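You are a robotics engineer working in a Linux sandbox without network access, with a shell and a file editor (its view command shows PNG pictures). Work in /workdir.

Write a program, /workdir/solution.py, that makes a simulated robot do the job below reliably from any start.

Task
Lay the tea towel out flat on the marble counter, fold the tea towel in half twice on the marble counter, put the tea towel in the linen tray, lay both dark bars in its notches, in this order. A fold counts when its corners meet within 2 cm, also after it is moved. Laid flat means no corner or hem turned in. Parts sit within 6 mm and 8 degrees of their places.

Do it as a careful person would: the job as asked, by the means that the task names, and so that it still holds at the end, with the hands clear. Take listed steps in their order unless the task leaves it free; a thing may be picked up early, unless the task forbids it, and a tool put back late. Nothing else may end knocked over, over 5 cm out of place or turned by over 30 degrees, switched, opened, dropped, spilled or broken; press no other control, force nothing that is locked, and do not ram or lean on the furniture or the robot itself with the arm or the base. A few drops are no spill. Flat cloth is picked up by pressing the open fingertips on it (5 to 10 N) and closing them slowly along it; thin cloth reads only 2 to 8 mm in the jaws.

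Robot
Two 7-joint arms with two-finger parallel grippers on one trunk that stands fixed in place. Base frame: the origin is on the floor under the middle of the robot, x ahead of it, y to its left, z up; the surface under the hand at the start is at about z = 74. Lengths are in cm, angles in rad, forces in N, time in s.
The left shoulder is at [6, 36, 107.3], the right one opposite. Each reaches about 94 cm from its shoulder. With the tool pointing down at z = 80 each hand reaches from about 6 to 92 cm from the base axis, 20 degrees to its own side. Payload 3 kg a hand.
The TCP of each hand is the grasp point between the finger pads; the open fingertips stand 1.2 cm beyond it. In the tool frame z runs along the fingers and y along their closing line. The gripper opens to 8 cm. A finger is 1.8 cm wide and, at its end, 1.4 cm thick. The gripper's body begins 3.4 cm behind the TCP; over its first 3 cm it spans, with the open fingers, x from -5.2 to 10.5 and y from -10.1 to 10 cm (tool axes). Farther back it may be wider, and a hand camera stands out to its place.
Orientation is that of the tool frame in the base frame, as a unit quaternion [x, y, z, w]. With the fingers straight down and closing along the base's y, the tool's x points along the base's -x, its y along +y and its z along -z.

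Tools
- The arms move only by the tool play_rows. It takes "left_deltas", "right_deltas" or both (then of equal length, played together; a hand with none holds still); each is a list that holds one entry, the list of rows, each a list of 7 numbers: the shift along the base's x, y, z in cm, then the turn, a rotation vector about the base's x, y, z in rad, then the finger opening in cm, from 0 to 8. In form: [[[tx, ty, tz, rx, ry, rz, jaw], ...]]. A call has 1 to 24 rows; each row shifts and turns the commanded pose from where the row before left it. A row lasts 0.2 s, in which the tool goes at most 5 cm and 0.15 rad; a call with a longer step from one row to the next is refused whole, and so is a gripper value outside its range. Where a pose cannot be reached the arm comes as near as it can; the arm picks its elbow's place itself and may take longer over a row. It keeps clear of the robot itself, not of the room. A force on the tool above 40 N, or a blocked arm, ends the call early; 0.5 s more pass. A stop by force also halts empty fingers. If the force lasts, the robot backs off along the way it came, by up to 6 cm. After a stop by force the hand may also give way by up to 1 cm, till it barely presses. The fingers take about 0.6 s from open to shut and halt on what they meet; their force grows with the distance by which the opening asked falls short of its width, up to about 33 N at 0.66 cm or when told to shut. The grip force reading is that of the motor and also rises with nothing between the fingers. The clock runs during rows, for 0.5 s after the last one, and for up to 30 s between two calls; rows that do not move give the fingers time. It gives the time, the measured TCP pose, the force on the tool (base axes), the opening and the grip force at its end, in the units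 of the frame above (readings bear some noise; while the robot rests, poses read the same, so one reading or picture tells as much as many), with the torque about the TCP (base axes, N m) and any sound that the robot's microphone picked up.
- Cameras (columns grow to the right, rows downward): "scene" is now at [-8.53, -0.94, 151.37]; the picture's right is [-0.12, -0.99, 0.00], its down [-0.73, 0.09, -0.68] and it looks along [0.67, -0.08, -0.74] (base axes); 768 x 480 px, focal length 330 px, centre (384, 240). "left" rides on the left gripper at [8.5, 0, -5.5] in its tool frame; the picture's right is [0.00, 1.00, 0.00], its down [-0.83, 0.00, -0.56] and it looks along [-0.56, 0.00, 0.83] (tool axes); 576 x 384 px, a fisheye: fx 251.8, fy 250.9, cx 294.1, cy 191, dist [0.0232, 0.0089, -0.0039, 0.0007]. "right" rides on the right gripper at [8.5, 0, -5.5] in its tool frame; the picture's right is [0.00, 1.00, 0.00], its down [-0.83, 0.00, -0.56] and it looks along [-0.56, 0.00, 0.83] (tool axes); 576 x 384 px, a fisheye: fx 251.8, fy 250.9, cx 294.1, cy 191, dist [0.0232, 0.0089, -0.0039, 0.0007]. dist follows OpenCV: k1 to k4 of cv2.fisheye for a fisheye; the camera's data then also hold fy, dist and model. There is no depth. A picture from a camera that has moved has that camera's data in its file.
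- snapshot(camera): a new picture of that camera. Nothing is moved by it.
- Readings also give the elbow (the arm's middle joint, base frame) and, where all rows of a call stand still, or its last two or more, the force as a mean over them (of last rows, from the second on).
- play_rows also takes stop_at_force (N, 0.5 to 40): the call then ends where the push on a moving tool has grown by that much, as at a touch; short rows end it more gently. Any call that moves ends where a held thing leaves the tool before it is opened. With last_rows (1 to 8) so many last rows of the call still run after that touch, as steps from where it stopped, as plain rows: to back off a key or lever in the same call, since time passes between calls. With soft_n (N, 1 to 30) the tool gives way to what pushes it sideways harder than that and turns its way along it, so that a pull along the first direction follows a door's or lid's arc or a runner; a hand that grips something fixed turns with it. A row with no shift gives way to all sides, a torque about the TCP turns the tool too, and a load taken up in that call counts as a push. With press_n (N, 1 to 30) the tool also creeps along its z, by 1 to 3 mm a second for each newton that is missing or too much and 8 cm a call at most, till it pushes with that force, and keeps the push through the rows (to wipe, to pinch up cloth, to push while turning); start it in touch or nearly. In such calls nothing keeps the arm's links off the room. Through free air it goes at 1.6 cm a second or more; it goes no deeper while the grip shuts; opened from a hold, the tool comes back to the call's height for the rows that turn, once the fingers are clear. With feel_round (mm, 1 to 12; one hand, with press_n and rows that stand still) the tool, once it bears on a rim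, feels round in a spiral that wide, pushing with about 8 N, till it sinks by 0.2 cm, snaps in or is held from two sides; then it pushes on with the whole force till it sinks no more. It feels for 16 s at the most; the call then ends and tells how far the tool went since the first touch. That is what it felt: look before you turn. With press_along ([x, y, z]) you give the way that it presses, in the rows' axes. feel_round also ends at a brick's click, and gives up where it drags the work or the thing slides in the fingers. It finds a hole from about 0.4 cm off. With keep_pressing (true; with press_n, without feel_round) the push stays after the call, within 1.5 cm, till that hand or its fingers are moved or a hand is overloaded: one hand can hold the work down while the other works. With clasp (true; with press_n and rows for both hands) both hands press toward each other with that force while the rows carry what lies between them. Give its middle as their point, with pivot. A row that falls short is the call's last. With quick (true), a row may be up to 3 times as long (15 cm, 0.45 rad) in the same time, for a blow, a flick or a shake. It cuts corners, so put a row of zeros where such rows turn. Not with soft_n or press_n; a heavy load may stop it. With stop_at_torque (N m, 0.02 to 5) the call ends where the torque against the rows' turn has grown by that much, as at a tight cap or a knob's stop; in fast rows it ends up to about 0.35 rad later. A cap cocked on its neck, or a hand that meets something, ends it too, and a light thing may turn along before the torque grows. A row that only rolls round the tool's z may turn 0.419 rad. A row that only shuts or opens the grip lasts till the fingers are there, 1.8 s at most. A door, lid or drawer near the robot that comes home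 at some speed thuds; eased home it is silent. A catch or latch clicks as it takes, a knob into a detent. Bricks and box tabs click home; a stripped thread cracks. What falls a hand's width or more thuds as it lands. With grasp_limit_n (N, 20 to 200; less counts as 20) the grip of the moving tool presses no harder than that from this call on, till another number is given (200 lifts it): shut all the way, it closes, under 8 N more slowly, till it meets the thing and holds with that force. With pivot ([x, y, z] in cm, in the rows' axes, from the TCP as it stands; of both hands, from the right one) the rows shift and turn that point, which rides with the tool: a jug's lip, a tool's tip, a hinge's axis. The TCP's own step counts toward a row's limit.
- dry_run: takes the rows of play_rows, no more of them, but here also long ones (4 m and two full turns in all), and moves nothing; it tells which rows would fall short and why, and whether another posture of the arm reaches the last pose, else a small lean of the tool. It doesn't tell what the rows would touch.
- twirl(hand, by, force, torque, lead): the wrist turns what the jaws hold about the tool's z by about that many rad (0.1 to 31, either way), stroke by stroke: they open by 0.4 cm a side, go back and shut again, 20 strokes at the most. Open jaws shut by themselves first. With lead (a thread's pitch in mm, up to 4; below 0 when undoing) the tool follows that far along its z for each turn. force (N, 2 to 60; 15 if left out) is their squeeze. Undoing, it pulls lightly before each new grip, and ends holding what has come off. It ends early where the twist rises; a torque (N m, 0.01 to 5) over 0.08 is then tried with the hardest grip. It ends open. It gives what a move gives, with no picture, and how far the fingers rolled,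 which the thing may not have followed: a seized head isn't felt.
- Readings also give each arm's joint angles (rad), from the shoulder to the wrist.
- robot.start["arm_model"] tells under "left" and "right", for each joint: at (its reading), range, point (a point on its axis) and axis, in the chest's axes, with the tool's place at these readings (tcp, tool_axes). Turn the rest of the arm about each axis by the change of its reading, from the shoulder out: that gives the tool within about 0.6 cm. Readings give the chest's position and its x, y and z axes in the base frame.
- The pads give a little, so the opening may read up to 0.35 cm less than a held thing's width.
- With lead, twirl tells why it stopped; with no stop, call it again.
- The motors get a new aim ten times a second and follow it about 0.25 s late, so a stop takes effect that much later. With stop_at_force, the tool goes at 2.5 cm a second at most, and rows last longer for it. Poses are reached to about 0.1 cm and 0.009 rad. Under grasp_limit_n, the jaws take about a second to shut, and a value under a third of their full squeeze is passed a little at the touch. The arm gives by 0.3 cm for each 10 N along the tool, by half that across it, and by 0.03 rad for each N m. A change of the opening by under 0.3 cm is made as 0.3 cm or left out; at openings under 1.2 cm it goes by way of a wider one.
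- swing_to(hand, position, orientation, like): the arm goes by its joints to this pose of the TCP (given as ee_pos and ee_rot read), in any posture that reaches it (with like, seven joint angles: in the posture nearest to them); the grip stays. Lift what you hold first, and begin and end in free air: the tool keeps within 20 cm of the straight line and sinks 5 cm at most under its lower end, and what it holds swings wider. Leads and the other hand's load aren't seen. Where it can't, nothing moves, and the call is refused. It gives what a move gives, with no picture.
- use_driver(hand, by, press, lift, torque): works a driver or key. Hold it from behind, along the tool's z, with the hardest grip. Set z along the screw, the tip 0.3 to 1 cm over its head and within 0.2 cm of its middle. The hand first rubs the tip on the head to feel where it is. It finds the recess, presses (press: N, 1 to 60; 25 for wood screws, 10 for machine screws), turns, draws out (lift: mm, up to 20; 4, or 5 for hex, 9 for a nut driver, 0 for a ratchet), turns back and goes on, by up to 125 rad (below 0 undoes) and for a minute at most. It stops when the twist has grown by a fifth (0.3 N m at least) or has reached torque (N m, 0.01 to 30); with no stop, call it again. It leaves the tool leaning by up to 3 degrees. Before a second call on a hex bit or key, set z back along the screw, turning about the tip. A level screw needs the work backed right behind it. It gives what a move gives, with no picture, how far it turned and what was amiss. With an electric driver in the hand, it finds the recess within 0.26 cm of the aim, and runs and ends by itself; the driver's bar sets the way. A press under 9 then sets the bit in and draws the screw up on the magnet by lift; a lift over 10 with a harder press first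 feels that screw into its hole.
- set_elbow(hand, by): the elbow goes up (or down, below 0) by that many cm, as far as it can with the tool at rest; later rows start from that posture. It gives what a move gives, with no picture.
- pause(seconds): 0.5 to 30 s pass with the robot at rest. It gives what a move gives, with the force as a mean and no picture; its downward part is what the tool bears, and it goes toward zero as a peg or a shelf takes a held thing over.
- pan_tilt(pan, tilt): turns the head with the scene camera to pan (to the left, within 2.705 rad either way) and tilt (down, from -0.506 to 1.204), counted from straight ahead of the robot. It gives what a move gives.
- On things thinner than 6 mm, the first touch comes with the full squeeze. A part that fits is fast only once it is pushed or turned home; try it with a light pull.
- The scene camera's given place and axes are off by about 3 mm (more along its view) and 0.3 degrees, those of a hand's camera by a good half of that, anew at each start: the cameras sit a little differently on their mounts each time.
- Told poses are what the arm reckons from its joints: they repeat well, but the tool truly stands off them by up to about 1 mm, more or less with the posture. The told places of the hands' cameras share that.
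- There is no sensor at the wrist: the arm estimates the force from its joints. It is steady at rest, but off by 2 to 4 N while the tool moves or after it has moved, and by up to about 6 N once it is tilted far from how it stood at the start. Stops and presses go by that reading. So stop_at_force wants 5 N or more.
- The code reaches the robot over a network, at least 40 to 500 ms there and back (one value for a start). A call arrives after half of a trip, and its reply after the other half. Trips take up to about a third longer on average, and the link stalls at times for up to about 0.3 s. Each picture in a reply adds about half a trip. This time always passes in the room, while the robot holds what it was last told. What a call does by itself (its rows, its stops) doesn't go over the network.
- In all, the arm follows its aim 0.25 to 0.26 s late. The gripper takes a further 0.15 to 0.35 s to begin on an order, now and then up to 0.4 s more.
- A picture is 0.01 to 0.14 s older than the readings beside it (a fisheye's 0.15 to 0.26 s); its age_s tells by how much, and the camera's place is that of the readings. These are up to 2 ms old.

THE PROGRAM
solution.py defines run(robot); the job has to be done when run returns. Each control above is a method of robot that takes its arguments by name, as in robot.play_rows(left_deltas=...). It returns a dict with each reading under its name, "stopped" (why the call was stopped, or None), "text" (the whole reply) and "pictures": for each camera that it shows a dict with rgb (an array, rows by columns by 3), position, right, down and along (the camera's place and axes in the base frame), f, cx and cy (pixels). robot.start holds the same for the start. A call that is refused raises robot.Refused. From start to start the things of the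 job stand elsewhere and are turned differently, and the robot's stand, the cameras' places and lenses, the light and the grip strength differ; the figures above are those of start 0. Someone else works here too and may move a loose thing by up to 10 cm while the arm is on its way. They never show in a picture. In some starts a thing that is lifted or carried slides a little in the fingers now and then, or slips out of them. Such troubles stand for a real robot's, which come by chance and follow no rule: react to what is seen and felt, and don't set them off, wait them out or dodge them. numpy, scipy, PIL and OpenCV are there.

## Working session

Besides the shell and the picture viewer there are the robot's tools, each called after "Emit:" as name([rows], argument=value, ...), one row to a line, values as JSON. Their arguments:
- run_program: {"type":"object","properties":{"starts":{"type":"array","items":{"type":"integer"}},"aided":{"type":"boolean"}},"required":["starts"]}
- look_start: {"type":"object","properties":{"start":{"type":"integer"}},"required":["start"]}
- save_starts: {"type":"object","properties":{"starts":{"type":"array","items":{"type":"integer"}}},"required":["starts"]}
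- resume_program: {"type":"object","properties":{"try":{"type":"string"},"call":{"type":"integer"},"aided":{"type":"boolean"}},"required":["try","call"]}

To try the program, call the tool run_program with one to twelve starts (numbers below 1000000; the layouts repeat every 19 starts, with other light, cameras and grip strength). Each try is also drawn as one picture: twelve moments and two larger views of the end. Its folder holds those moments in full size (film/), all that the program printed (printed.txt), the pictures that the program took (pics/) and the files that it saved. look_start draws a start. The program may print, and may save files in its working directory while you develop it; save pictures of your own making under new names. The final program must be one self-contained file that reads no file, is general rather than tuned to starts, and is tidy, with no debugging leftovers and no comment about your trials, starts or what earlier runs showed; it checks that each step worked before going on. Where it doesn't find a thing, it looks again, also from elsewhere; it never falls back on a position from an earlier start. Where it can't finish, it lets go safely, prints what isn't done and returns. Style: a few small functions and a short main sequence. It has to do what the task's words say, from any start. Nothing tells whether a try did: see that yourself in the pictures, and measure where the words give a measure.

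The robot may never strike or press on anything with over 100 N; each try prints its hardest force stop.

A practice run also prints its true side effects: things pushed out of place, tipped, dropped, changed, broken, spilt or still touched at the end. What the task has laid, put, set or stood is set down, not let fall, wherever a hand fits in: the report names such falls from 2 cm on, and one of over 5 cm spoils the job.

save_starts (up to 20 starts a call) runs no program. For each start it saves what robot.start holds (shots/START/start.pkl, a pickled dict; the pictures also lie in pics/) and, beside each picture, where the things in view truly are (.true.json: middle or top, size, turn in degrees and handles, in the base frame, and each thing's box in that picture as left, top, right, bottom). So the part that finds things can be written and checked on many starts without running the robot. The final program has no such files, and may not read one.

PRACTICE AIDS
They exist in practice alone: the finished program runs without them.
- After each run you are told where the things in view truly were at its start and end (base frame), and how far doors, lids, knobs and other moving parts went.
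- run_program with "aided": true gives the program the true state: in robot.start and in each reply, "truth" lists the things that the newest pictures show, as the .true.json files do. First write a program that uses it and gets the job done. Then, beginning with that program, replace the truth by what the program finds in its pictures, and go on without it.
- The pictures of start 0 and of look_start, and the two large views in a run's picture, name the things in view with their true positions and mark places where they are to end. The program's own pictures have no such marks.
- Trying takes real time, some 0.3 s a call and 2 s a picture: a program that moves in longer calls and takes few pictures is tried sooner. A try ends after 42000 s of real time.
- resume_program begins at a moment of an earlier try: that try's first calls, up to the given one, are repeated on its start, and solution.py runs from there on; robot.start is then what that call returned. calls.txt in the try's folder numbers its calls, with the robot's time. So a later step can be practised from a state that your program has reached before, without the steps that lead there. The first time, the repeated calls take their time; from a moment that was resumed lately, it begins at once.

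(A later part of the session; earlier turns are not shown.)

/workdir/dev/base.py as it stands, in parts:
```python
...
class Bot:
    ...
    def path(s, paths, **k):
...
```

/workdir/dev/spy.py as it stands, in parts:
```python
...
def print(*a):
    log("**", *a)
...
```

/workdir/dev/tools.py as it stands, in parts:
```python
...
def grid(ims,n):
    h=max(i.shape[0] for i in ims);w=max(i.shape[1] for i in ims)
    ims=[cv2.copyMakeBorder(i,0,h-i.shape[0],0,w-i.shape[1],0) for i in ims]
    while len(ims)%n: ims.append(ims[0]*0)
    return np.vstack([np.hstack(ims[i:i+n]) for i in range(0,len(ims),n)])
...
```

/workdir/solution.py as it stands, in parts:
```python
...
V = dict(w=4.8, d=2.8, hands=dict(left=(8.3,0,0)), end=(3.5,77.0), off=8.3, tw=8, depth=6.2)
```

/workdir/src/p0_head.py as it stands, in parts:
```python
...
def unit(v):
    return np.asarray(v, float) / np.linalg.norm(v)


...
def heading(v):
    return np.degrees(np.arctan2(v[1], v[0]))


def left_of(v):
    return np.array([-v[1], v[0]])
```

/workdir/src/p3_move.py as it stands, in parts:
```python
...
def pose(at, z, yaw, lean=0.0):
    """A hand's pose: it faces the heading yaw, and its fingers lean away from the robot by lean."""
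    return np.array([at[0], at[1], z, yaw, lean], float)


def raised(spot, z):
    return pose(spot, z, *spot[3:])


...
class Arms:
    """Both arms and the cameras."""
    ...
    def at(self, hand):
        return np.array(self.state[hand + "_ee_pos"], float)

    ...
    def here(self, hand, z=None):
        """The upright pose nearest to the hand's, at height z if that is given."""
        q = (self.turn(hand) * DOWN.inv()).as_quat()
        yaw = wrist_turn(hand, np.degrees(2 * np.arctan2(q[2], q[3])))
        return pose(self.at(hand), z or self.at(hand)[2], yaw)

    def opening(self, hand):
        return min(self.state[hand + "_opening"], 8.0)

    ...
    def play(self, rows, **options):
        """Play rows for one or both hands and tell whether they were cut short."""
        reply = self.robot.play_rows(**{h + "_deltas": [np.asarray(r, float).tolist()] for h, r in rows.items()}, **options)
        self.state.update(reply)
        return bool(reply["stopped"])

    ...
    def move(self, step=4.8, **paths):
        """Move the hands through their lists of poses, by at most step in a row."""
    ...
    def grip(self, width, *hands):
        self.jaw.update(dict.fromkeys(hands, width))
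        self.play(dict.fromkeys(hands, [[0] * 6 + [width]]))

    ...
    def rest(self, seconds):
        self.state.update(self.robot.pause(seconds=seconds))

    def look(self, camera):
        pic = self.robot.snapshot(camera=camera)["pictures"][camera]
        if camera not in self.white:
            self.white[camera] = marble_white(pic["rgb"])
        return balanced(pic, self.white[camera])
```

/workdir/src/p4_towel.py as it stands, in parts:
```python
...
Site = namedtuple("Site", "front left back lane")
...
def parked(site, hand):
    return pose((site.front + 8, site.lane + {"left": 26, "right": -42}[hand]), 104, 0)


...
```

```bash
cd /workdir && for f in dev/spy.py dev/x1.py dev/x5.py dev/x6.py dev/tools.py dev/story.py dev/build.sh dev/var.sh dev/pics.py dev/crop.py; do echo "### $f"; cat $f; done; tail -3 solution.py
```

```text
### dev/spy.py


# ---- dev wrapper
import builtins, os, sys, traceback
START = int(os.getcwd().split("start")[-1])
def log(*a):
    with open("log.txt", "a") as f: builtins.print(*a, file=f)
def print(*a):
    log("**", *a)
class Spy:
    def __init__(s, robot): s.r = robot; s.start = robot.start; s.Refused = robot.Refused; s.n = 0; s.seen = {}; s.truth = robot.start.get("truth")
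    def __getattr__(s, name):
        def f(**k):
            r = getattr(s.r, name)(**k); s.n += 1
            who = ">".join(fr.name for fr in traceback.extract_stack()[:-1] if fr.filename == f.__code__.co_filename and fr.name not in ("run", "_run", "play", "trial", "spread", "take_long_hem", "pinch_corners", "<listcomp>", "<dictcomp>", "<module>"))
            line = f"{s.n} [{r.get('t', 0):.0f}] {who}"
            if name == "snapshot": line += " " + k["camera"]
            else:
                for h in HANDS:
                    if h + "_deltas" in k: line += f" {h[0].upper()}{np.round(r[h + '_ee_pos'], 1).tolist()} F{np.round(r[h + '_force']).astype(int).tolist()} o{r[h + '_opening']}".replace(", ", ",")
                if r.get("stopped"): line += " STOP " + r["stopped"][:70]
            s.truth = r.get("truth") or s.truth
            for t in r.get("truth") or []:
                if t["name"] == "tea towel":
                    v = f"{t['own_corners']} {t['lies_open']} {t['top_z']}".replace(", ", ",")
                    if v != s.seen.get("t"): line += "\n      T " + v
                    s.seen["t"] = v
            log(line)
            return r
        return f
_find = find_corners
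def find_corners(cloth, limit=0.2):
    cs = _find(cloth, 0.14)
    log("   corners", [(np.round(c.at, 1).tolist(), round(heading(c.long)), c.reds, round(float(c.misfit), 3)) for c in cs[:6]])
    return [c for c in cs if c.misfit < limit]
_fit = fit_corner
def fit_corner(*a):
    c = _fit(*a)
    if sys._getframe(1).f_code.co_name != "find_corners": log("   refit", np.round(c.at, 1).tolist(), round(heading(c.long)), c.reds, round(float(c.misfit), 3))
    return c
_run = globals().get("run")
def run(robot):
    try: (globals().get("trial") or _run)(Spy(robot))
    except Exception:
        log("** " + traceback.format_exc()[-400:].replace("\n", " "))
### dev/x1.py
CLEAR, SPAN, TRIES, INSET, HEM_DEPTH = 0.10, 41.2, 3, 1.7, 2.7
LAY = [(76.2, 0), (77, 20)][START % 2]
SLIP = START % 3 > 0
FOLD1 = [(13.5, 90.5, 0), (6.5, 83.5, 0), (2.4, 76.4, 0)] if SLIP else [(13.5, 90.5, -10), (6.5, 83.5, -20), (2.2, 76.6, -20)]
FOLD2 = [(22, 94.5), (8, 83), (2.6, 76.8)]
def trial(robot):
    arms = Arms(robot)
    site = survey(arms); print(np.round(site, 1), LAY, SLIP)
    near = spread(arms, site); print("FLAT")
    fold_again(arms, site, *fold_once(arms, site, near))
### dev/x5.py
CLEAR, SPAN, TRIES, INSET, HEM_DEPTH = 0.10, 41.0, 3, 1.7, 2.7
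def T(robot): return np.array([t for t in robot.truth if t["name"] == "tea towel"][0]["own_corners"])
def tell(robot, tag):
    t = T(robot); top = [x for x in robot.truth if x["name"] == "tea towel"][0]["top_z"]
    builtins.print(tag, "L", np.round(t[0] - t[3], 1), "R", np.round(t[1] - t[2], 1), "far", t[3][0], t[2][0], "top", top)
def spinch(arms, depth, width, **edges):
    arms.jaw.update(dict.fromkeys(edges, width))
    arms.move(**{h: [over(h, e._replace(at=e.at + (depth - width / 2) * e.inward), z) for z in (78.5, 77.1, 76.1)] for h, e in edges.items()})
    widths = np.linspace(width, 1.4, round((width - 1.4) / .7) + 1)[1:]
    arms.play({h: [[0] * 6 + [width]] * 4 + [[0] * 6 + [w] for w in widths] for h in edges}, press_n=7)
    arms.grip(0, *edges)
def tell2(robot, tag):
    t = T(robot); builtins.print(tag, np.round(t - t[2], 1).tolist(), t[2])
def shape(robot, tag):
    t = T(robot); d = lambda i, j: round(np.linalg.norm(t[i] - t[j]), 1)
    builtins.print(tag, t.tolist(), "long", d(0, 1), d(3, 2), "short", d(0, 3), d(1, 2), "diag", d(0, 2), d(1, 3))
def mpinch(arms, w, **spots):
    arms.jaw.update(dict.fromkeys(spots, w))
    arms.move(**{h: [raised(s, z) for z in (78.5, 77.1, 76.2)] for h, s in spots.items()})
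    widths = np.linspace(w, 1.4, round((w - 1.4) / .7) + 1)[1:]
    arms.play({h: [[0] * 6 + [w]] * 4 + [[0] * 6 + [j] for j in widths] for h in spots}, press_n=7, press_along=[0, 0, -1])
    arms.grip(0, *spots)
def trial(robot):
    arms = Arms(robot); site = Site(45.2, 51.2, 84.5, 14.2); F = site.front
    a, b = np.array([76.2, 32.3]), np.array([49.5, -6.0]); d = unit(a - b)
    arms.jaw.update(left=0, right=0)
    arms.move(left=[pose(a, z, 0) for z in (84, 78.5, 77, 76)], right=[pose(b, z, 0) for z in (84, 78.5, 77, 76)]); shape(robot, "before")
    n = V["pull"]
    arms.play({h: [[0] * 7] * 4 + [[*d * s * .2, 0, 0, 0, 0, 0]] * n for h, s in zip(HANDS, (1, -1))}, press_n=5); shape(robot, "pulled")
    arms.move(**{h: [arms.here(h, 84)] for h in HANDS}); shape(robot, "after")
    t = T(robot)[:, :2]; w = V["w"]; arms.jaw.update(left=w, right=w)
    along = unit(t[2] - t[3]); on = left_of(along); l, r = t[3] + 17.4 * unit(t[0] - t[3]), t[2] + 17.4 * unit(t[1] - t[2])
    S = {"left": pose(l + 2.5 * along, 84, heading(along)), "right": pose(r - 2.5 * along, 84, heading(-along))}
    arms.move(**{h: [s] for h, s in S.items()})
    mpinch(arms, w, **S)
    t = T(robot); builtins.print("held", arms.opening("left"), arms.opening("right"), (t[[0, 3]] - arms.at("left"))[:, 0], (t[[1, 2]] - arms.at("right"))[:, 0])
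    y, x = (arms.at("left")[1] + arms.at("right")[1]) / 2, arms.at("left")[0]
    span = arms.at("left")[1] - arms.at("right")[1]; zt = 93.5 - w / 2
    arms.move(step=2.5, **abreast(y, span, (x, zt + 3, 0), (F + 27, zt + 2, 0))); tell(robot, "hang")
    arms.move(step=2.5, **abreast(y, span, (F + 19, zt - 3, 0), (F + 5, 76.8, 0)))
    arms.grip(6, *HANDS)
    arms.move(**{h: [arms.here(h, 88)] for h in HANDS}); tell(robot, "up"); arms.look("right")
    t = T(robot)[:, :2]; l, r = (t[0] + t[3]) / 2, (t[1] + t[2]) / 2; along = unit(r - l); on = left_of(along); m = (l + r) / 2
    w = V["w2"]; arms.jaw.update(left=w, right=w); lean = V["lean"]
    far, near = m - 2.4 * on, m - 14.6 * on
    P = lambda dy, z: {"left": [pose(far + (0, dy), z, heading(on) - 180, -lean[0])], "right": [pose(near + (0, dy), z, heading(on), lean[1])]}
    arms.move(left=[pose(far + (0, 10), 92, -135), P(0, 88)["left"][0]], right=[pose(near - (0, 25), 92, 45), pose(near - (0, 20), 88, 0, lean[1])])
    arms.move(**P(0, 86)); arms.look("left"); arms.look("right"); arms.look("scene")
    mpinch(arms, w, **{h: s[0] for h, s in P(0, 0).items()}); arms.look("left"); arms.look("right")
    builtins.print("held", arms.opening("left"), arms.opening("right"), (T(robot) - arms.at("left"))[:, 1]); zt = 98.5 - w / 2
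    go = lambda *pts: arms.move(step=2.5, **{h: [P(*p)[h][0] for p in pts] for h in HANDS})
    go((0, zt + 3), (14, zt + 2)); tell2(robot, "hang2"); arms.look("left"); arms.look("right"); arms.look("scene")
    go((6, zt - 3), (-11, 77)); tell2(robot, "down2")
    arms.grip(6, *HANDS); go((-11, 88)); tell2(robot, "up2"); arms.look("right")
    arms.move(left=[pose(far + (0, 15), 100, -90)], right=[pose(near, 100, 0)]); arms.look("right")
### dev/x6.py
CLEAR, SPAN, TRIES, INSET, HEM_DEPTH = 0.10, 41.0, 3, 1.7, 2.7
def T(robot): return np.array([t for t in robot.truth if t["name"] == "tea towel"][0]["own_corners"])
def tell(robot, tag):
    t = T(robot); top = [x for x in robot.truth if x["name"] == "tea towel"][0]["top_z"]
    builtins.print(tag, "L", np.round(t[0] - t[3], 1), "R", np.round(t[1] - t[2], 1), "far", t[3][0], t[2][0], "top", top)
def spinch(arms, depth, width, **edges):
    arms.jaw.update(dict.fromkeys(edges, width))
    arms.move(**{h: [over(h, e._replace(at=e.at + (depth - width / 2) * e.inward), z) for z in (78.5, 77.1, 76.1)] for h, e in edges.items()})
    widths = np.linspace(width, 1.4, round((width - 1.4) / .7) + 1)[1:]
    arms.play({h: [[0] * 6 + [width]] * 4 + [[0] * 6 + [w] for w in widths] for h in edges}, press_n=7)
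    arms.grip(0, *edges)
def tell2(robot, tag):
    t = T(robot); builtins.print(tag, np.round(t - t[2], 1).tolist(), t[2])
def shape(robot, tag):
    t = T(robot); d = lambda i, j: round(np.linalg.norm(t[i] - t[j]), 1)
    builtins.print(tag, t.tolist(), "long", d(0, 1), d(3, 2), "short", d(0, 3), d(1, 2), "diag", d(0, 2), d(1, 3))
def mpinch(arms, w, **spots):
    arms.jaw.update(dict.fromkeys(spots, w))
    arms.move(**{h: [raised(s, z) for z in (78.5, 77.1, 76.2)] for h, s in spots.items()})
    widths = np.linspace(w, 1.4, round((w - 1.4) / .7) + 1)[1:]
    arms.play({h: [[0] * 6 + [w]] * 4 + [[0] * 6 + [j] for j in widths] for h in spots}, press_n=7, press_along=[0, 0, -1])
    arms.grip(0, *spots)
def transfer(robot, arms, site, spine):
    t = T(robot)[:, :2].mean(0); edge = Edge(np.array([t[0] - V["off"], spine]), way(0), way(90))
    arms.move(left=[arms.here("left", 100), parked(site, "left")]); arms.jaw["right"] = 8
    arms.move(right=[over("right", edge, 90)]); arms.look("right")
    w = V["tw"]; mpinch(arms, w, right=over("right", edge._replace(at=edge.at + (0, V["depth"] - w / 2)), 0)); arms.look("right")
    p = arms.at("right"); m = 22.5 - (T(robot)[:, 1].mean() - p[1]); builtins.print("held", arms.opening("right"), m); tx, ty = 73.5, -37
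    arms.move(step=2.5, right=[pose(p, 80, 0), pose(p + (0, 6, 0), 92, 0), pose(p + (0, 6, 0), 101, 0)]); tell2(robot, "hang3"); arms.look("right")
    zt = 97.7 - m
    arms.move(step=3, right=[pose((tx + 8, ty + 14), 101, -90, 20), pose((tx + 17, ty), 101, -90, 30), pose((tx + 17, ty), zt + 1, -90, 30)]); arms.rest(1)
    xe = tx - 11.2 + m
    arms.move(step=2, right=[pose((tx + 10, ty), zt, -90, 30), pose((xe + 7, ty), 84.5, -90, 20), pose((xe, ty), 78, -90, 0)])
    arms.grip(8, "right"); arms.move(right=[arms.here("right", 90), pose((tx - 6, ty), 100, 0)]); tell2(robot, "up3"); arms.look("right"); tell(robot, "end")
def trial(robot):
    arms = Arms(robot); site = Site(45.2, 51.2, 84.5, 14.2); F = site.front
    arms.move(left=[pose((57, 25), 95, -90)], right=[pose((50, -15), 92, 45)])
    t = T(robot)[:, :2]; w, depth = V["w"], V["d"]; y0 = max(t[1, 1], t[2, 1]) + depth - w / 2; xf = t[:, 0].mean()
    G = V["hands"]; arms.jaw.update(dict.fromkeys(G, w))
    P = lambda y, z: {h: pose((xf - g[0], y), z, g[1], g[2]) for h, g in G.items()}
    go = lambda *pts, step=2.5: arms.move(step=step, **{h: [P(*p)[h] for p in pts] for h in G})
    if len(G) == 1: arms.move(right=[parked(site, "right")])
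    else: arms.move(right=[pose((xf - G["right"][0], -22), 88, 0, 18)])
    go((y0, 86), step=4.8)
    mpinch(arms, w, **P(y0, 0))
    for h in G: arms.look(h)
    builtins.print("held", [arms.opening(h) for h in G], (T(robot) - arms.at("left"))[1:3].round(1).tolist())
    go((y0 - 1, 81), (y0 + 3, 99)); arms.look("left"); t = T(robot); builtins.print("lifted", (t - arms.at("left")).round(1).tolist())
    end = t[[0, 3], 1].mean()
    go((end - 16, 92), (end - 8, 84), (end - V["end"][0], V["end"][1])); tell2(robot, "down2")
    for h in G: arms.look(h)
    arms.grip(8, *G); tell2(robot, "open2"); go((end - V["end"][0], 88)); tell2(robot, "up2")
    transfer(robot, arms, site, end - 22.6)
### dev/tools.py
import cv2,numpy as np,json,pickle,glob,os,sys
def proj(c,P):
    d=np.asarray(P,float)-c['position']
    x,y,z=d@c['right'],d@c['down'],d@c['along']
    if 'dist' in c:
        r=np.maximum(np.hypot(x,y),1e-9);th=np.arctan2(r,z);k=c['dist']
        td=th*(1+k[0]*th**2+k[1]*th**4+k[2]*th**6+k[3]*th**8)
        return np.stack([c['cx']+c['f']*td*x/r,c['cy']+c['fy']*td*y/r],-1)
    return np.stack([c['cx']+c['f']*x/z,c['cy']+c['f']*y/z],-1)
def load(p):
    p=p[:-4] if p.endswith('.png') else p
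    c=json.load(open(p+'.json'))
    for k in('position','right','down','along','dist'):
        if k in c:c[k]=np.array(c[k],float)
    c['rgb']=cv2.imread(p+'.png')[...,::-1].copy()
    return c
def top(c,x0,x1,y0,y1,s,z=74.1):
    X,Y=np.meshgrid(x1-np.arange(int((x1-x0)*s))/s,y1-np.arange(int((y1-y0)*s))/s,indexing='ij')
    uv=proj(c,np.stack([X,Y,np.full_like(X,z)],-1)).astype('f')
    return cv2.remap(c['rgb'][...,::-1].copy(),uv[...,0],uv[...,1],cv2.INTER_CUBIC)
def truth(i,name):
    out=[]
    for c in('scene','left','right'):
        for x in json.load(open(f'/workdir/shots/{i}/pics/000_{c}.true.json'))['things']:
            x.pop('box',None)
            if x['name']==name and x not in out: out.append(x)
    return out
def grid(ims,n):
    h=max(i.shape[0] for i in ims);w=max(i.shape[1] for i in ims)
    ims=[cv2.copyMakeBorder(i,0,h-i.shape[0],0,w-i.shape[1],0) for i in ims]
    while len(ims)%n: ims.append(ims[0]*0)
    return np.vstack([np.hstack(ims[i:i+n]) for i in range(0,len(ims),n)])
def picpath(spec):
    """'14.1.8' -> picture of call 8 in run 14, start 1"""
    r,s,c=map(int,spec.split('.')); d=f'/workdir/runs/{r:03d}_start{s}'
    looks=[int(l.split()[0]) for l in open(d+'/log.txt') if '>look ' in l or ' look ' in l]
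    ps=sorted((p for p in glob.glob(d+'/pics/*.png') if not os.path.basename(p).startswith('000')),key=lambda p:int(os.path.basename(p).split('_')[0]))
    return ps[len(ps)-len(looks)+looks.index(c)]
def true_corners(spec):
    r,s,c=map(int,spec.split('.')); T=None; seen=False
    for l in open(f'/workdir/runs/{r:03d}_start{s}/log.txt'):
        if l[0].isdigit():
            if seen: break
            seen=int(l.split()[0])==c
        if l.startswith('      T'): T=np.array(eval(l.split()[1]))
    return T
def layout(i):
    t=truth(i%19,'marble counter')[0]['top']; return t[0]-29.5,t[1]
def survey_white(spec,cam):
    r,s,c=map(int,spec.split('.'))
    ds=[d for d in sorted(glob.glob(f'/workdir/runs/*_start{s}')) if int(os.path.basename(d)[:3])<=r and glob.glob(d+f'/pics/00[45]_{cam}.png')]
    return load(glob.glob(ds[-1]+f'/pics/00[45]_{cam}.png')[0])['rgb']
### dev/story.py
import sys,re,glob,numpy as np
# one line a try: the sequence of steps with outcomes
for d in sorted(glob.glob(f'runs/{int(sys.argv[1]):03d}_start*'),key=lambda s:int(s.split('start')[1])):
    L=open(d+'/log.txt').read().split('\n'); T=None; out=[]; last=''
    for i,l in enumerate(L):
        if l.startswith('      T'): T=np.array(eval(l.split()[1])); op=l.split()[2]
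        elif l.startswith('**'):
            m=re.sub(r'np\.float64|array','',l[3:]); out.append('{'+(m[-70:] if 'Error' in m or 'Trouble' in m else m.replace('Spreading the towel again: ','')[:int(sys.argv[2]) if len(sys.argv)>2 else 45])+'}')
        elif l[:1].isdigit():
            n,t,who=l.split()[:3]
            if re.search(r'(^|>)pinch$',who) and re.search(r' o0[.\d]*',l):
                s=''
                for h,p,o in re.findall(r' ([LR])(\[[^]]*\]) F\S+ o([\d.]+)',l):
                    p=np.array(eval(p)); k=np.linalg.norm(T-p,axis=1).argmin(); s+=f'{h}c{k}({np.linalg.norm((T[k]-p)[:2]):.0f},{o})'
                out.append(f"{n}{'tip' if 'tip' in who else ''}:{s}")
            for w in ('trail','lay_diagonal','lay_flat'):
                if who.startswith(w) and not last.startswith(w): out.append({'trail':'~','lay_diagonal':'△','lay_flat':'LAY'}[w])
            if who.endswith('view>look') and last.startswith('view') and out and out[-1]=='LAY': out[-1]=f'LAY{n}={op}'
            if 'STOP' in l: out.append(f"!{n}:{l.split('STOP')[1].split(':')[-1][:32]}")
            last=who
    print(d[9:].replace('start','s'),t,' '.join(out))
### dev/build.sh
#!/bin/bash
# build.sh [experiment]  -> solution.py ; "final" leaves the wrapper out
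cd /workdir
if [ "$1" = final ]; then cat src/p*.py > solution.py; else cat src/p*.py dev/spy.py ${1:+dev/$1.py} > solution.py; fi
python -m py_compile solution.py && wc -l solution.py
### dev/var.sh
#!/bin/bash
# var.sh experiment 'python dict'
cd /workdir; dev/build.sh $1 >/dev/null; echo "V = $2" >> solution.py
### dev/pics.py
import sys;sys.path.insert(0,'/workdir/dev')
from tools import *
# pics.py run columns [slice]
ps=sorted(p for p in glob.glob(f'/workdir/runs/{sys.argv[1]}/pics/*.png') if not os.path.basename(p).startswith('000'))
ps=eval('ps[%s]'%(sys.argv[3] if len(sys.argv)>3 else '1:'))
ims=[cv2.resize(cv2.imread(p)[20:350,40:540],None,fx=.7,fy=.7,interpolation=cv2.INTER_AREA) for p in ps]
for im,p in zip(ims,ps): cv2.putText(im,os.path.basename(p)[:-4],(4,12),0,.4,(0,255,0),1)
cv2.imwrite('/workdir/v/a.png',grid(ims,int(sys.argv[2])))
### dev/crop.py
import sys;sys.path.insert(0,'/workdir/dev')
from tools import *
# crop.py columns dir... : the middles of the wrist pictures of tries
ims=[]
for d in sys.argv[2:]:
    for p in sorted(p for p in glob.glob(f'/workdir/runs/{d}*/pics/*.png') if not os.path.basename(p).startswith('000') and 'scene' not in p):
        im=cv2.imread(p)[130:350,150:440].copy(); cv2.putText(im,d+' '+os.path.basename(p)[:-4],(4,12),0,.4,(0,255,0),1); ims.append(im)
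cv2.imwrite('/workdir/v/a.png',grid(ims,int(sys.argv[1])))
    arms.grip(8, *G); tell2(robot, "open2"); go((end - V["end"][0], 88)); tell2(robot, "up2")
    transfer(robot, arms, site, end - 22.6)
V = dict(w=4.8, d=2.8, hands=dict(left=(8.3,0,0)), end=(3.5,77.0), off=8.3, tw=8, depth=6.2)
```

```bash
cd /workdir && ls runs | tail -30; cat dev/e9.py; cat dev/e7.py; cat runs/022_start10/printed.txt | head -40
```

```text
014_start3
014_start4
014_start7
014_start8
014_start9
015_start0
015_start1
015_start10
015_start15
015_start3
015_start5
015_start7
015_start8
016_start0
016_start1
016_start10
016_start13
016_start15
016_start2
016_start3
016_start5
016_start7
016_start9
017_start10
018_start10
019_start10
020_start10
021_start10
022_start10
023_start10
def show(b):
    b.call("pause", seconds=0.5); b.snap("right")
    t = b.thing("tea towel")[0]; builtins.print(t["own_corners"], t["top_z"], t["lies_open"])
def scoop(b, h, p, inward, yaw, w, tilt, force=7, keep=1.0):
    inward = np.array(inward, float)
    R = Rot.from_rotvec(np.cross(inward, [0, 0, 1]) * np.radians(tilt)) * tool(yaw)
    b.move(**{h: ([p[0], p[1], 81], R, w)}); b.move(step=2.5, **{h: ([p[0], p[1], 75.6], R, w)})
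    js = np.linspace(w, 1.4, 7)
    rows = [[0,0,0,0,0,0,float(w)]] * 2 + [[*map(float, inward * keep * (js[0] - js[1]) / 2), 0, 0, 0, float(j)] for j in js[1:]]
    b.call("play_rows", **{h + "_deltas": [rows]}, press_n=force); b.note("press"); b.snap(h)
    b.call("play_rows", **{h + "_deltas": [[[0,0,0,0,0,0,0.0]]]}); b.note("shut"); b.jaw[h] = 0; b.snap(h)

def run(robot):
    b = Bot(robot); b.call("pause", seconds=0.5)
    tx, ty = 68.5, -42.0
    b.move(left=([48, 40, 100],), right=([51.7, 5, 95], tool(0), 6))
    if MODE == "spine":
        scoop(b, "right", [52.2, 9.6], [0, -1, 0], 0, 8, 2)
        x, y, _ = b.pos("right"); R = tool(0)
        curve(b, right=[([x, y + 1, 80], R), ([x, y, 90], R), ([x, y - 6, 100], R)]); b.snap("right"); b.snap("scene")
        R = tool(90)
        curve(b, right=[([tx + 10, ty + 14, 101], ry(20) * R), ([tx + 19, ty, 101], ry(30) * R), ([tx + 19, ty, 95], ry(30) * R)], step=3); b.call("pause", seconds=1); b.snap("right"); b.snap("scene")
        curve(b, right=[([tx + 10, ty, 94], ry(30) * R), ([tx + 1, ty, 86], ry(25) * R)], step=2); b.snap("right")
        curve(b, right=[([tx - 4, ty, 81], ry(15) * R), ([tx - 8, ty, 77.5], ry(0) * R)], step=2); b.snap("right")
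    else:
        scoop(b, "right", [45.8, 1.3], [1, 0, 0], 90, 7, 2)
        x, y, _ = b.pos("right"); R = tool(90)
        curve(b, right=[([x - 1, y, 80], R), ([x, y, 88], R), ([x + 5, y, 96], R)]); b.snap("right"); b.snap("scene")
        R = tool(180)
        curve(b, right=[([tx - 6, ty + 22, 96], tool(135)), ([tx, ty + 18, 96], R), ([tx, ty + 18, 90.5], R)], step=3); b.call("pause", seconds=1); b.snap("right"); b.snap("scene")
        curve(b, right=[([tx, ty + 8, 90], R), ([tx, ty, 85], R)], step=2); b.snap("right")
        curve(b, right=[([tx, ty - 4, 81], R), ([tx, ty - 6.5, 77.5], R)], step=2); b.snap("right")
    b.move(right=(None, None, 4)); b.note("open"); b.corners(); b.snap("right")
    b.move(right=(b.pos("right") + [0, 0, 9],))
    b.move(right=([tx - 6, ty, 102], tool(0), 4)); show(b)
def show(b):
    b.call("pause", seconds=0.5); b.snap("right")
    for n in ("tea towel", "linen tray", "dark bar"):
        for t in b.thing(n): builtins.print({k: v for k, v in t.items() if k in ("centre", "own_corners", "yaw", "tilt", "top_z")})
def run(robot):
    b = Bot(robot); b.call("pause", seconds=0.5)
    tx, ty = 68.4, -42.0
    b.move(left=([46, 35, 106],), right=([48, -8, 95], tool(0), 5)); b.snap("right")
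    hem_pinch(b, {"right": ([51.8, -9.3, 0], tool(0))}, w=5, z=75.6)
    R = tool(0)
    curve(b, right=[([51.8, -8, 80], R), ([51.8, -1, 90], R), ([51.8, 6, 100], R), ([51.8, 6, 104], R)]); b.snap("right"); b.snap("scene"); b.snap("left")
    R = tool(-90)
    curve(b, right=[([tx + 9, ty, 104], R)], step=3); b.call("pause", seconds=1); b.snap("right"); b.snap("scene")
    curve(b, right=[([tx + 12, ty, 97], R), ([tx + 9, ty, 94], R), ([tx + 1, ty, 88], R)], step=2); b.snap("right")
    curve(b, right=[([tx - 6, ty, 82], R), ([tx - 9.3, ty, 78], R)], step=2); b.snap("right")
    b.move(right=(None, None, 3)); b.note("open"); b.corners(); b.snap("right")
    b.move(right=([tx - 9.3, ty, 86],))
    b.move(right=([tx - 6, ty, 102], tool(0), 4)); show(b)
    bars = sorted({tuple(t["centre"]): t for t in b.thing("dark bar")}.values(), key=lambda t: -t["centre"][0])
    for t, nx, off in zip(bars, (tx + 6, tx - 6), (0, 0.35)):
        x, y, _ = t["centre"]; R = tool((t["yaw"] % 180) - 180)
        b.move(right=([x, y, 84], R, 3.6)); b.snap("right")
        b.move(step=2.5, right=([x, y, 75.6], R, 3.6)); b.note("down")
        b.move(right=(None, None, 0)); b.note("grip"); b.snap("right")
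        b.move(right=([x, y, 86],)); b.move(right=([nx + off, ty, 84], tool(-90))); b.move(right=([nx + off, ty, 81], tool(-90))); b.call("pause", seconds=0.5); b.snap("right")
        b.move(step=.6, right=([nx + off, ty, 78.2], tool(-90)), opts=dict(stop_at_force=6)); b.note("seat"); b.snap("right")
        if off:
            r = b.call("play_rows", right_deltas=[[[0,0,0,0,0,0,0]] * 2 + [[-.1,0,0,0,0,0,0]] * 8], press_n=5, soft_n=4); b.note("slide"); print(r["text"])
            b.snap("right")
        b.move(right=(None, None, 3.2)); b.move(right=(b.pos("right") + [0, 0, 6],))
    b.move(right=([tx - 6, ty, 102], tool(0), 8)); show(b)
before [[47.0, 36.1, 74.1], [47.0, -7.8, 75.3], [81.9, -9.8, 74.1], [81.7, 35.3, 74.3]] long 43.9 45.1 short 34.7 35.0 diag 57.7 55.3
pulled [[46.9, 36.2, 74.1], [46.7, -8.7, 75.3], [82.1, -9.5, 74.1], [82.4, 36.0, 74.3]] long 44.9 45.5 short 35.5 35.4 diag 57.7 57.2
after [[46.9, 36.2, 74.1], [46.6, -8.4, 75.3], [82.1, -9.5, 74.1], [82.2, 35.9, 74.3]] long 44.6 45.4 short 35.3 35.5 diag 57.7 56.8
held 0.22 0.22 [-16.32  15.98] [-15.86  15.64]
hang L [-0.8  0.6  0. ] R [-0.7  1.1 -0.1] far 75.0 73.0 top 92.9
up L [-0.3  0.5 -0.4] R [-0.5  0.5  0. ] far 66.0 66.2 top 75.6
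held 0.29 0.29 [ 21.04 -20.46 -20.86  20.54]
hang2 [[-3.7, 2.2, -0.2], [-0.8, 0.5, 0.0], [0.0, 0.0, 0.0], [-3.7, 3.1, 0.2]] [65.7 28.2 75.3]
down2 [[-3.3, 2.2, 0.2], [-1.1, 1.1, 0.8], [0.0, 0.0, 0.0], [-3.7, 2.5, 0.5]] [66.9 21.4 74.3]
up2 [[-3.2, 2.2, 0.2], [-1.1, 1.1, 0.8], [0.0, 0.0, 0.0], [-3.6, 2.5, 0.5]] [66.9 21.3 74.3]
```

Emit:
resume_program(try="022_start10", call=68, aided=true)

```text
start 10: the program ran to its end; ended at 202 s after 29 calls; force stops 0; side effects: none; picture: runs/024_start10/film.png
truly, at the start (base frame, cm): tea towel middle [63.5, 40.9, 75.9], its own corners [[47.8, 39.8, 74.1], [59.5, 34.5, 74.1], [73.6, 47.8, 74.1], [64.0, 48.0, 74.3]], 23% lying open; marble counter top [74.9, 1.0, 74.0], turned 90.0 degrees; linen tray top [73.5, -37.0, 74.8], turned -90.0 degrees; dark bar middle [47.9, -31.1, 74.8], turned -93.0 degrees; dark bar middle [55.3, -25.4, 74.8], turned 82.0 degrees; linen tray middle [73.5, -37.0, 76.3], turned -90.0 degrees; mailer leaflet middle [92.6, 14.0, 88.7], turned -85.0 degrees
truly, at the end (base frame, cm): tea towel middle [77.6, -37.8, 76.2], its own corners [[88.9, -38.1, 74.4], [71.1, -36.8, 75.4], [90.3, -41.6, 78.9], [90.2, -43.7, 75.9]], 24% lying open; marble counter top [74.9, 1.0, 74.0], turned 90.0 degrees; linen tray top [73.5, -37.0, 74.8], turned -90.0 degrees; dark bar middle [47.9, -31.1, 74.8], turned -93.0 degrees; dark bar middle [55.3, -25.4, 74.8], turned 82.0 degrees; linen tray middle [73.5, -37.0, 76.3], turned -90.0 degrees; wing nut middle [55.0, 57.5, 75.2], turned -120.0 degrees; copper hopper middle [70.5, -62.8, 76.3], turned -90.0 degrees; hopper lid middle [80.5, -58.3, 74.7], turned -90.0 degrees; grounds drawer middle [56.4, -62.8, 76.3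], turned -90.0 degrees; thick washer middle [66.5, 58.5, 74.4], turned -90.0 degrees; wing nut middle [59.5, 64.5, 75.2], turned -70.0 degrees; pusher block middle [74.0, 57.5, 75.8], turned -90.0 degrees; thick washer middle [67.5, 65.0, 74.4], turned -90.0 degrees; ring burr middle [79.5, -68.3, 75.1], turned -20.0 degrees
truly, parts that move: blue mailer right front ear turns from 90 (shut) to 0 (open) degrees: -0 at the start, -0 to -0 on the way, -0 at the end; blue mailer front wall turns from 90 (shut) to 0 (open) degrees: 0 at the start, 0 to 0 on the way, 0 at the end; blue mailer right outer wall turns from 90 (shut) to 0 (open) degrees: -0 at the start, -0 to -0 on the way, -0 at the end; blue mailer right inner wall turns from 90 (shut) to 0 (open) degrees: -0 at the start, -0 to -0 on the way, -0 at the end
held [0.36] [[7.9, -2.2, -1.3], [7.8, -2.8, -1.3]]
lifted [[8.0, 31.8, -23.9], [-3.4, -7.2, -23.3], [4.9, -4.3, -2.3], [8.5, 30.3, -23.5]]
down2 [[-0.2, 6.3, -2.9], [-12.0, -21.8, -3.4], [0.0, 0.0, 0.0], [0.3, 4.8, -2.4]] [65.6 20.2 77.5]
open2 [[-0.4, 1.7, -0.8], [-12.2, -26.5, -1.1], [0.0, 0.0, 0.0], [0.2, 0.2, -0.3]] [65.8 24.8 75.2]
up2 [[-0.4, 1.7, -0.8], [-12.2, -26.5, -1.1], [0.0, 0.0, 0.0], [0.2, 0.2, -0.3]] [65.8 24.8 75.2]
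held 0.65 9.11
hang3 [[1.0, -2.0, -3.1], [-5.5, -5.1, 16.8], [0.0, 0.0, 0.0], [1.6, -0.1, -1.1]] [58.4 15.2 79.5]
up3 [[-1.4, 3.5, -4.5], [-19.2, 4.8, -3.5], [0.0, 0.0, 0.0], [-0.1, -2.1, -3.0]] [ 90.3 -41.6  78.9]
end L [-1.3  5.6 -1.5] R [-19.2   4.8  -3.5] far 90.2 90.3 top 79.4
```

```bash
cd /workdir && ls -d runs/02* && python dev/pics.py $(ls runs | tail -1) 3
```

```text
runs/020_start10
runs/021_start10
runs/022_start10
runs/023_start10
runs/024_start10
```

View /workdir/v/a.png

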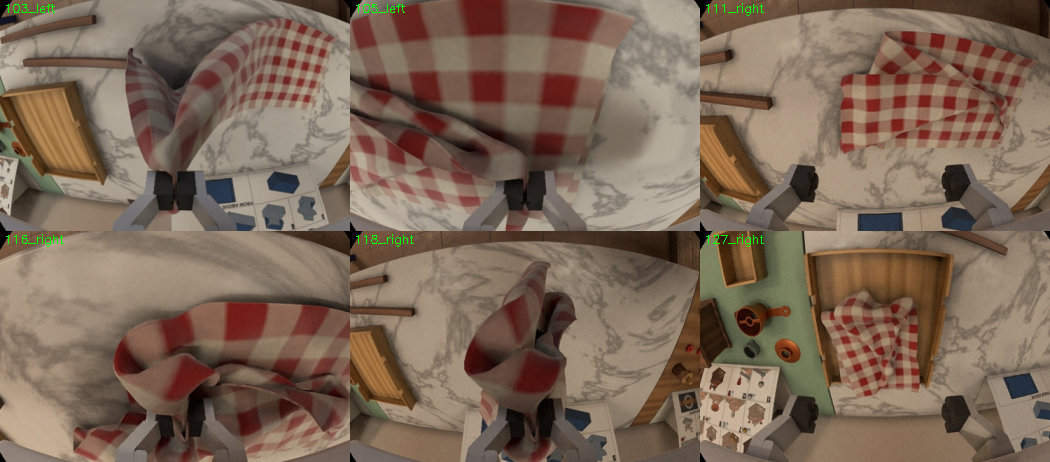

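```bash
cd /workdir && cat > dev/x7.py <<'EOF'
CLEAR, SPAN, TRIES, INSET, HEM_DEPTH = 0.10, 41.0, 3, 1.7, 2.7
def T(robot): return np.array([t for t in robot.truth if t["name"] == "tea towel"][0]["own_corners"])
def tell2(robot, tag):
    t = T(robot); builtins.print(tag, np.round(t - t[2], 1).tolist(), t[2])
def mpinch(arms, w, force=7, **spots):
    arms.jaw.update(dict.fromkeys(spots, w))
    arms.move(**{h: [raised(s, z) for z in (78.5, 77.1, 76.2)] for h, s in spots.items()})
    widths = np.linspace(w, 1.4, round((w - 1.4) / .7) + 1)[1:]
    arms.play({h: [[0] * 6 + [w]] * 4 + [[0] * 6 + [j] for j in widths] for h in spots}, press_n=force, press_along=[0, 0, -1])
    arms.grip(0, *spots)
def trial(robot):
    arms = Arms(robot); site = Site(45.2, 51.2, 84.5, 14.2); F = site.front
    t = T(robot)[:, :2]; l, r = (t[0] + t[3]) / 2, (t[1] + t[2]) / 2; along = unit(r - l); on = left_of(along); m = (l + r) / 2
    w, G = V["w"], V["hands"]; arms.jaw.update(dict.fromkeys(G, w))
    P = lambda dy, z: {h: pose(m - g[0] * on + (0, dy), z, heading(on) + g[1], g[2]) for h, g in G.items()}
    go = lambda *pts, step=2.5: arms.move(step=step, **{h: [P(*p)[h] for p in pts] for h in G})
    if len(G) == 2: arms.move(left=[pose(m + (-2, 10), 92, -135), P(0, 88)["left"]], right=[pose(m - (12, 25), 92, 45), P(-20, 88)["right"]])
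    else: arms.move(left=[arms.here("left", 95), parked(site, "left")], right=[arms.here("right", 92), P(0, 90)["right"]])
    go((0, 86), step=4.8)
    mpinch(arms, w, **P(0, 0)); arms.look("right")
    builtins.print("held", [arms.opening(h) for h in G], (T(robot) - arms.at("right"))[:, 1].round(1)); zt = 98.5 - w / 2
    go((0, 82)); arms.look("right"); builtins.print("part", (T(robot) - arms.at("right")).round(1).tolist())
    go((0, zt + 3), (14, zt + 2)); tell2(robot, "hang2"); arms.look("right")
    go((6, zt - 3), (-11, 77)); tell2(robot, "down2"); arms.look("right")
    arms.grip(6, *G); go((-11, 88)); tell2(robot, "up2"); arms.look("right")
    arms.move(left=[pose(m + (0, 15), 100, -90)], right=[pose(m - (17, 0), 96, 0)]); arms.look("right")
EOF
dev/var.sh x7 'dict(w=5, hands=dict(left=(2.4,-180,-15), right=(12.2,0,24)))'
```

```text
(no output)
```

Emit:
resume_program(try="022_start10", call=68, aided=true)

```text
start 10: the program ran to its end; ended at 172 s after 17 calls; force stops 0; side effects: none; picture: runs/025_start10/film.png
truly, at the start (base frame, cm): tea towel middle [63.5, 40.9, 75.9], its own corners [[47.8, 39.8, 74.1], [59.5, 34.5, 74.1], [73.6, 47.8, 74.1], [64.0, 48.0, 74.3]], 23% lying open; marble counter top [74.9, 1.0, 74.0], turned 90.0 degrees; linen tray top [73.5, -37.0, 74.8], turned -90.0 degrees; dark bar middle [47.9, -31.1, 74.8], turned -93.0 degrees; dark bar middle [55.3, -25.4, 74.8], turned 82.0 degrees; linen tray middle [73.5, -37.0, 76.3], turned -90.0 degrees; mailer leaflet middle [92.6, 14.0, 88.7], turned -85.0 degrees
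truly, at the end (base frame, cm): tea towel middle [57.3, 10.9, 74.6], its own corners [[64.7, 23.8, 74.9], [63.7, 22.1, 74.2], [67.9, 17.9, 74.3], [64.6, 23.2, 75.2]], 27% lying open; marble counter top [74.9, 1.0, 74.0], turned 90.0 degrees; linen tray top [73.5, -37.0, 74.8], turned -90.0 degrees; dark bar middle [47.9, -31.1, 74.8], turned -93.0 degrees; dark bar middle [55.3, -25.4, 74.8], turned 82.0 degrees; mailer leaflet middle [92.6, 14.0, 88.7], turned -85.0 degrees; pusher block middle [74.0, 57.5, 75.8], turned -90.0 degrees; thick washer middle [66.5, 58.5, 74.4], turned -90.0 degrees; wing nut middle [55.0, 57.5, 75.2], turned -120.0 degrees; wing nut middle [59.5, 64.5, 75.2], turned -70.0 degrees; thick washer middle [67.5, 65.0, 74.4], turned -90.0 degrees
truly, parts that move: blue mailer front wall turns from 90 (shut) to 0 (open) degrees: 0 at the start, 0 to 0 on the way, 0 at the end; blue mailer right front ear turns from 90 (shut) to 0 (open) degrees: -0 at the start, -0 to -0 on the way, -0 at the end; blue mailer right outer wall turns from 90 (shut) to 0 (open) degrees: -0 at the start, -0 to -0 on the way, -0 at the end; blue mailer right inner wall turns from 90 (shut) to 0 (open) degrees: -0 at the start, -0 to -0 on the way, -0 at the end
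held [0.31, 0.26] [ 20.6 -20.1 -19.7  20.1]
part [[11.7, 18.9, -7.1], [12.9, -17.9, -7.5], [14.2, -17.4, -7.5], [11.9, 18.3, -6.7]]
hang2 [[-4.1, 4.4, -1.7], [-3.5, 0.3, -1.5], [0.0, 0.0, 0.0], [-3.9, 4.6, -1.0]] [67.6 26.3 77.1]
down2 [[-3.2, 5.8, 0.6], [-4.2, 4.2, -0.1], [0.0, 0.0, 0.0], [-3.3, 5.3, 0.9]] [67.9 17.9 74.3]
up2 [[-3.2, 5.9, 0.6], [-4.2, 4.2, -0.1], [0.0, 0.0, 0.0], [-3.3, 5.3, 0.9]] [67.9 17.9 74.3]
```

```bash
cd /workdir && python dev/pics.py $(ls runs | tail -1) 3 0: && cp v/a.png v/b.png; dev/var.sh x7 'dict(w=5, hands=dict(right=(10.5,0,0)))'
```

```text
(no output)
```

Emit:
resume_program(try="022_start10", call=68, aided=true)

```text
start 10: the program ran to its end; ended at 156 s after 9 calls; force stops 0; side effects: tea towel is still touched; picture: runs/026_start10/film.png
truly, at the start (base frame, cm): tea towel middle [63.5, 40.9, 75.9], its own corners [[47.8, 39.8, 74.1], [59.5, 34.5, 74.1], [73.6, 47.8, 74.1], [64.0, 48.0, 74.3]], 23% lying open; marble counter top [74.9, 1.0, 74.0], turned 90.0 degrees; linen tray top [73.5, -37.0, 74.8], turned -90.0 degrees; dark bar middle [47.9, -31.1, 74.8], turned -93.0 degrees; dark bar middle [55.3, -25.4, 74.8], turned 82.0 degrees; linen tray middle [73.5, -37.0, 76.3], turned -90.0 degrees; mailer leaflet middle [92.6, 14.0, 88.7], turned -85.0 degrees
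truly, at the end (base frame, cm): tea towel middle [55.8, 23.6, 83.3], its own corners [[52.9, 27.8, 75.1], [52.9, 12.9, 74.1], [62.8, 22.1, 74.1], [64.2, 27.0, 74.6]], 13% lying open; marble counter top [74.9, 1.0, 74.0], turned 90.0 degrees; linen tray top [73.5, -37.0, 74.8], turned -90.0 degrees; dark bar middle [47.9, -31.1, 74.8], turned -93.0 degrees; dark bar middle [55.3, -25.4, 74.8], turned 82.0 degrees; wing nut middle [55.0, 57.5, 75.2], turned -120.0 degrees; thick washer middle [66.5, 58.5, 74.4], turned -90.0 degrees; wing nut middle [59.5, 64.5, 75.2], turned -70.0 degrees; pusher block middle [74.0, 57.5, 75.8], turned -90.0 degrees; mailer leaflet middle [92.6, 14.0, 88.7], turned -85.0 degrees; thick washer middle [67.5, 65.0, 74.4], turned -90.0 degrees
truly, parts that move: blue mailer front wall turns from 90 (shut) to 0 (open) degrees: 0 at the start, 0 to 0 on the way, 0 at the end; blue mailer right front ear turns from 90 (shut) to 0 (open) degrees: -0 at the start, -0 to -0 on the way, -0 at the end
held [0.22] [ 22.  -21.4 -21.4  21.1]
part [[9.4, 22.0, -6.8], [9.6, -21.2, -7.5], [10.4, -20.0, -6.8], [10.2, 19.6, -6.5]]
```

```bash
cd /workdir && python dev/pics.py $(ls runs | tail -1) 3 0: && python -c "
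import cv2,numpy as np
cv2.imwrite('v/a.png',np.vstack([cv2.imread('v/b.png'),cv2.imread('v/a.png')]))"
```

```text
(no output)
```

View /workdir/v/a.png

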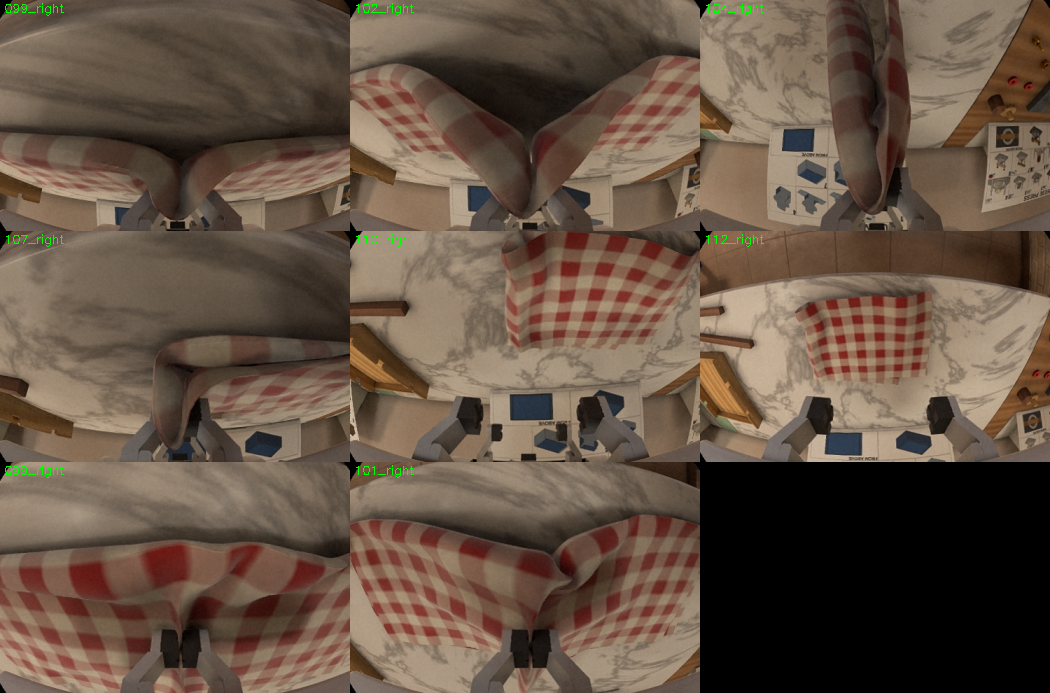

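```bash
cd /workdir && python - <<'EOF'
s=open('dev/x7.py').read()
i=s.index('    mpinch(arms, w, **P(0, 0))')
s=s[:i]+'''    mpinch(arms, w, V["f"], **P(0, 0))
    builtins.print("held", [arms.opening(h) for h in G], (T(robot) - arms.at("right"))[:, 1].round(1)); zt = 98.5 - w / 2
    go((0, zt + 4), (18, zt + 4), step=3.5); arms.rest(1); builtins.print("hang", (T(robot) - arms.at("right")).round(1).tolist()); arms.look("right")
    go((13, zt), (3, zt - 3), (-6, zt - 9), (-14, 77), step=3); tell2(robot, "down2")
    arms.grip(6, *G); go((-14, 88)); tell2(robot, "up2")
    arms.move(left=[pose(m + (0, 15), 100, -90)], right=[pose(m - (10, 3), 96, 0)]); arms.look("right")
'''
open('dev/x7.py','w').write(s)
EOF
cat > dev/last.py <<'EOF'
import sys;sys.path.insert(0,'/workdir/dev')
from tools import *
# last.py n columns : the pictures of the last n tries
ims=[]
for d in sorted(glob.glob('/workdir/runs/*'))[-int(sys.argv[1]):]:
    for p in sorted(p for p in glob.glob(d+'/pics/*.png') if not os.path.basename(p).startswith('000')):
        im=cv2.resize(cv2.imread(p)[10:350,90:500],None,fx=.65,fy=.65,interpolation=cv2.INTER_AREA); cv2.putText(im,os.path.basename(d)[:3]+' '+os.path.basename(p)[:-4],(4,12),0,.4,(0,255,0),1); ims.append(im)
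cv2.imwrite('/workdir/v/a.png',grid(ims,int(sys.argv[2])))
EOF
dev/var.sh x7 'dict(w=5, f=7, hands=dict(left=(2.4,-180,-15), right=(12.2,0,24)))'
```

```text
(no output)
```

Emit:
resume_program(try="022_start10", call=68, aided=true)

```text
start 10: the program ran to its end; ended at 174 s after 13 calls; force stops 0; side effects: none; picture: runs/027_start10/film.png
truly, at the start (base frame, cm): tea towel middle [63.5, 40.9, 75.9], its own corners [[47.8, 39.8, 74.1], [59.5, 34.5, 74.1], [73.6, 47.8, 74.1], [64.0, 48.0, 74.3]], 23% lying open; marble counter top [74.9, 1.0, 74.0], turned 90.0 degrees; linen tray top [73.5, -37.0, 74.8], turned -90.0 degrees; dark bar middle [47.9, -31.1, 74.8], turned -93.0 degrees; dark bar middle [55.3, -25.4, 74.8], turned 82.0 degrees; linen tray middle [73.5, -37.0, 76.3], turned -90.0 degrees; mailer leaflet middle [92.6, 14.0, 88.7], turned -85.0 degrees
truly, at the end (base frame, cm): tea towel middle [57.4, 8.8, 74.5], its own corners [[65.1, 20.9, 75.8], [64.4, 19.3, 74.8], [66.3, 18.1, 74.3], [64.9, 20.6, 75.9]], 26% lying open; marble counter top [74.9, 1.0, 74.0], turned 90.0 degrees; linen tray top [73.5, -37.0, 74.8], turned -90.0 degrees; dark bar middle [47.9, -31.1, 74.8], turned -93.0 degrees; dark bar middle [55.3, -25.4, 74.8], turned 82.0 degrees; mailer leaflet middle [92.6, 14.0, 88.7], turned -85.0 degrees; pusher block middle [74.0, 57.5, 75.8], turned -90.0 degrees; thick washer middle [66.5, 58.5, 74.4], turned -90.0 degrees; wing nut middle [55.0, 57.5, 75.2], turned -120.0 degrees; wing nut middle [59.5, 64.5, 75.2], turned -70.0 degrees; thick washer middle [67.5, 65.0, 74.4], turned -90.0 degrees
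truly, parts that move: blue mailer front wall turns from 90 (shut) to 0 (open) degrees: 0 at the start, 0 to 0 on the way, 0 at the end; blue mailer right front ear turns from 90 (shut) to 0 (open) degrees: -0 at the start, -0 to -0 on the way, -0 at the end; blue mailer right outer wall turns from 90 (shut) to 0 (open) degrees: -0 at the start, -0 to -0 on the way, -0 at the end; blue mailer right inner wall turns from 90 (shut) to 0 (open) degrees: -0 at the start, -0 to -0 on the way, -0 at the end
held [0.55, 0.41] [ 20.7 -20.5 -20.9  20.2]
hang [[10.8, 2.2, -23.0], [11.5, -0.8, -22.1], [12.7, -0.8, -22.0], [11.2, 3.1, -22.1]]
down2 [[-1.2, 2.8, 1.5], [-1.9, 1.2, 0.5], [0.0, 0.0, 0.0], [-1.4, 2.5, 1.6]] [66.3 18.1 74.3]
up2 [[-1.2, 2.8, 1.5], [-1.9, 1.2, 0.5], [0.0, 0.0, 0.0], [-1.4, 2.5, 1.6]] [66.3 18.1 74.3]
```

```bash
cd /workdir && dev/var.sh x7 'dict(w=5, f=10, hands=dict(left=(2.4,-180,-12), right=(15.2,0,18)))'
```

```text
(no output)
```

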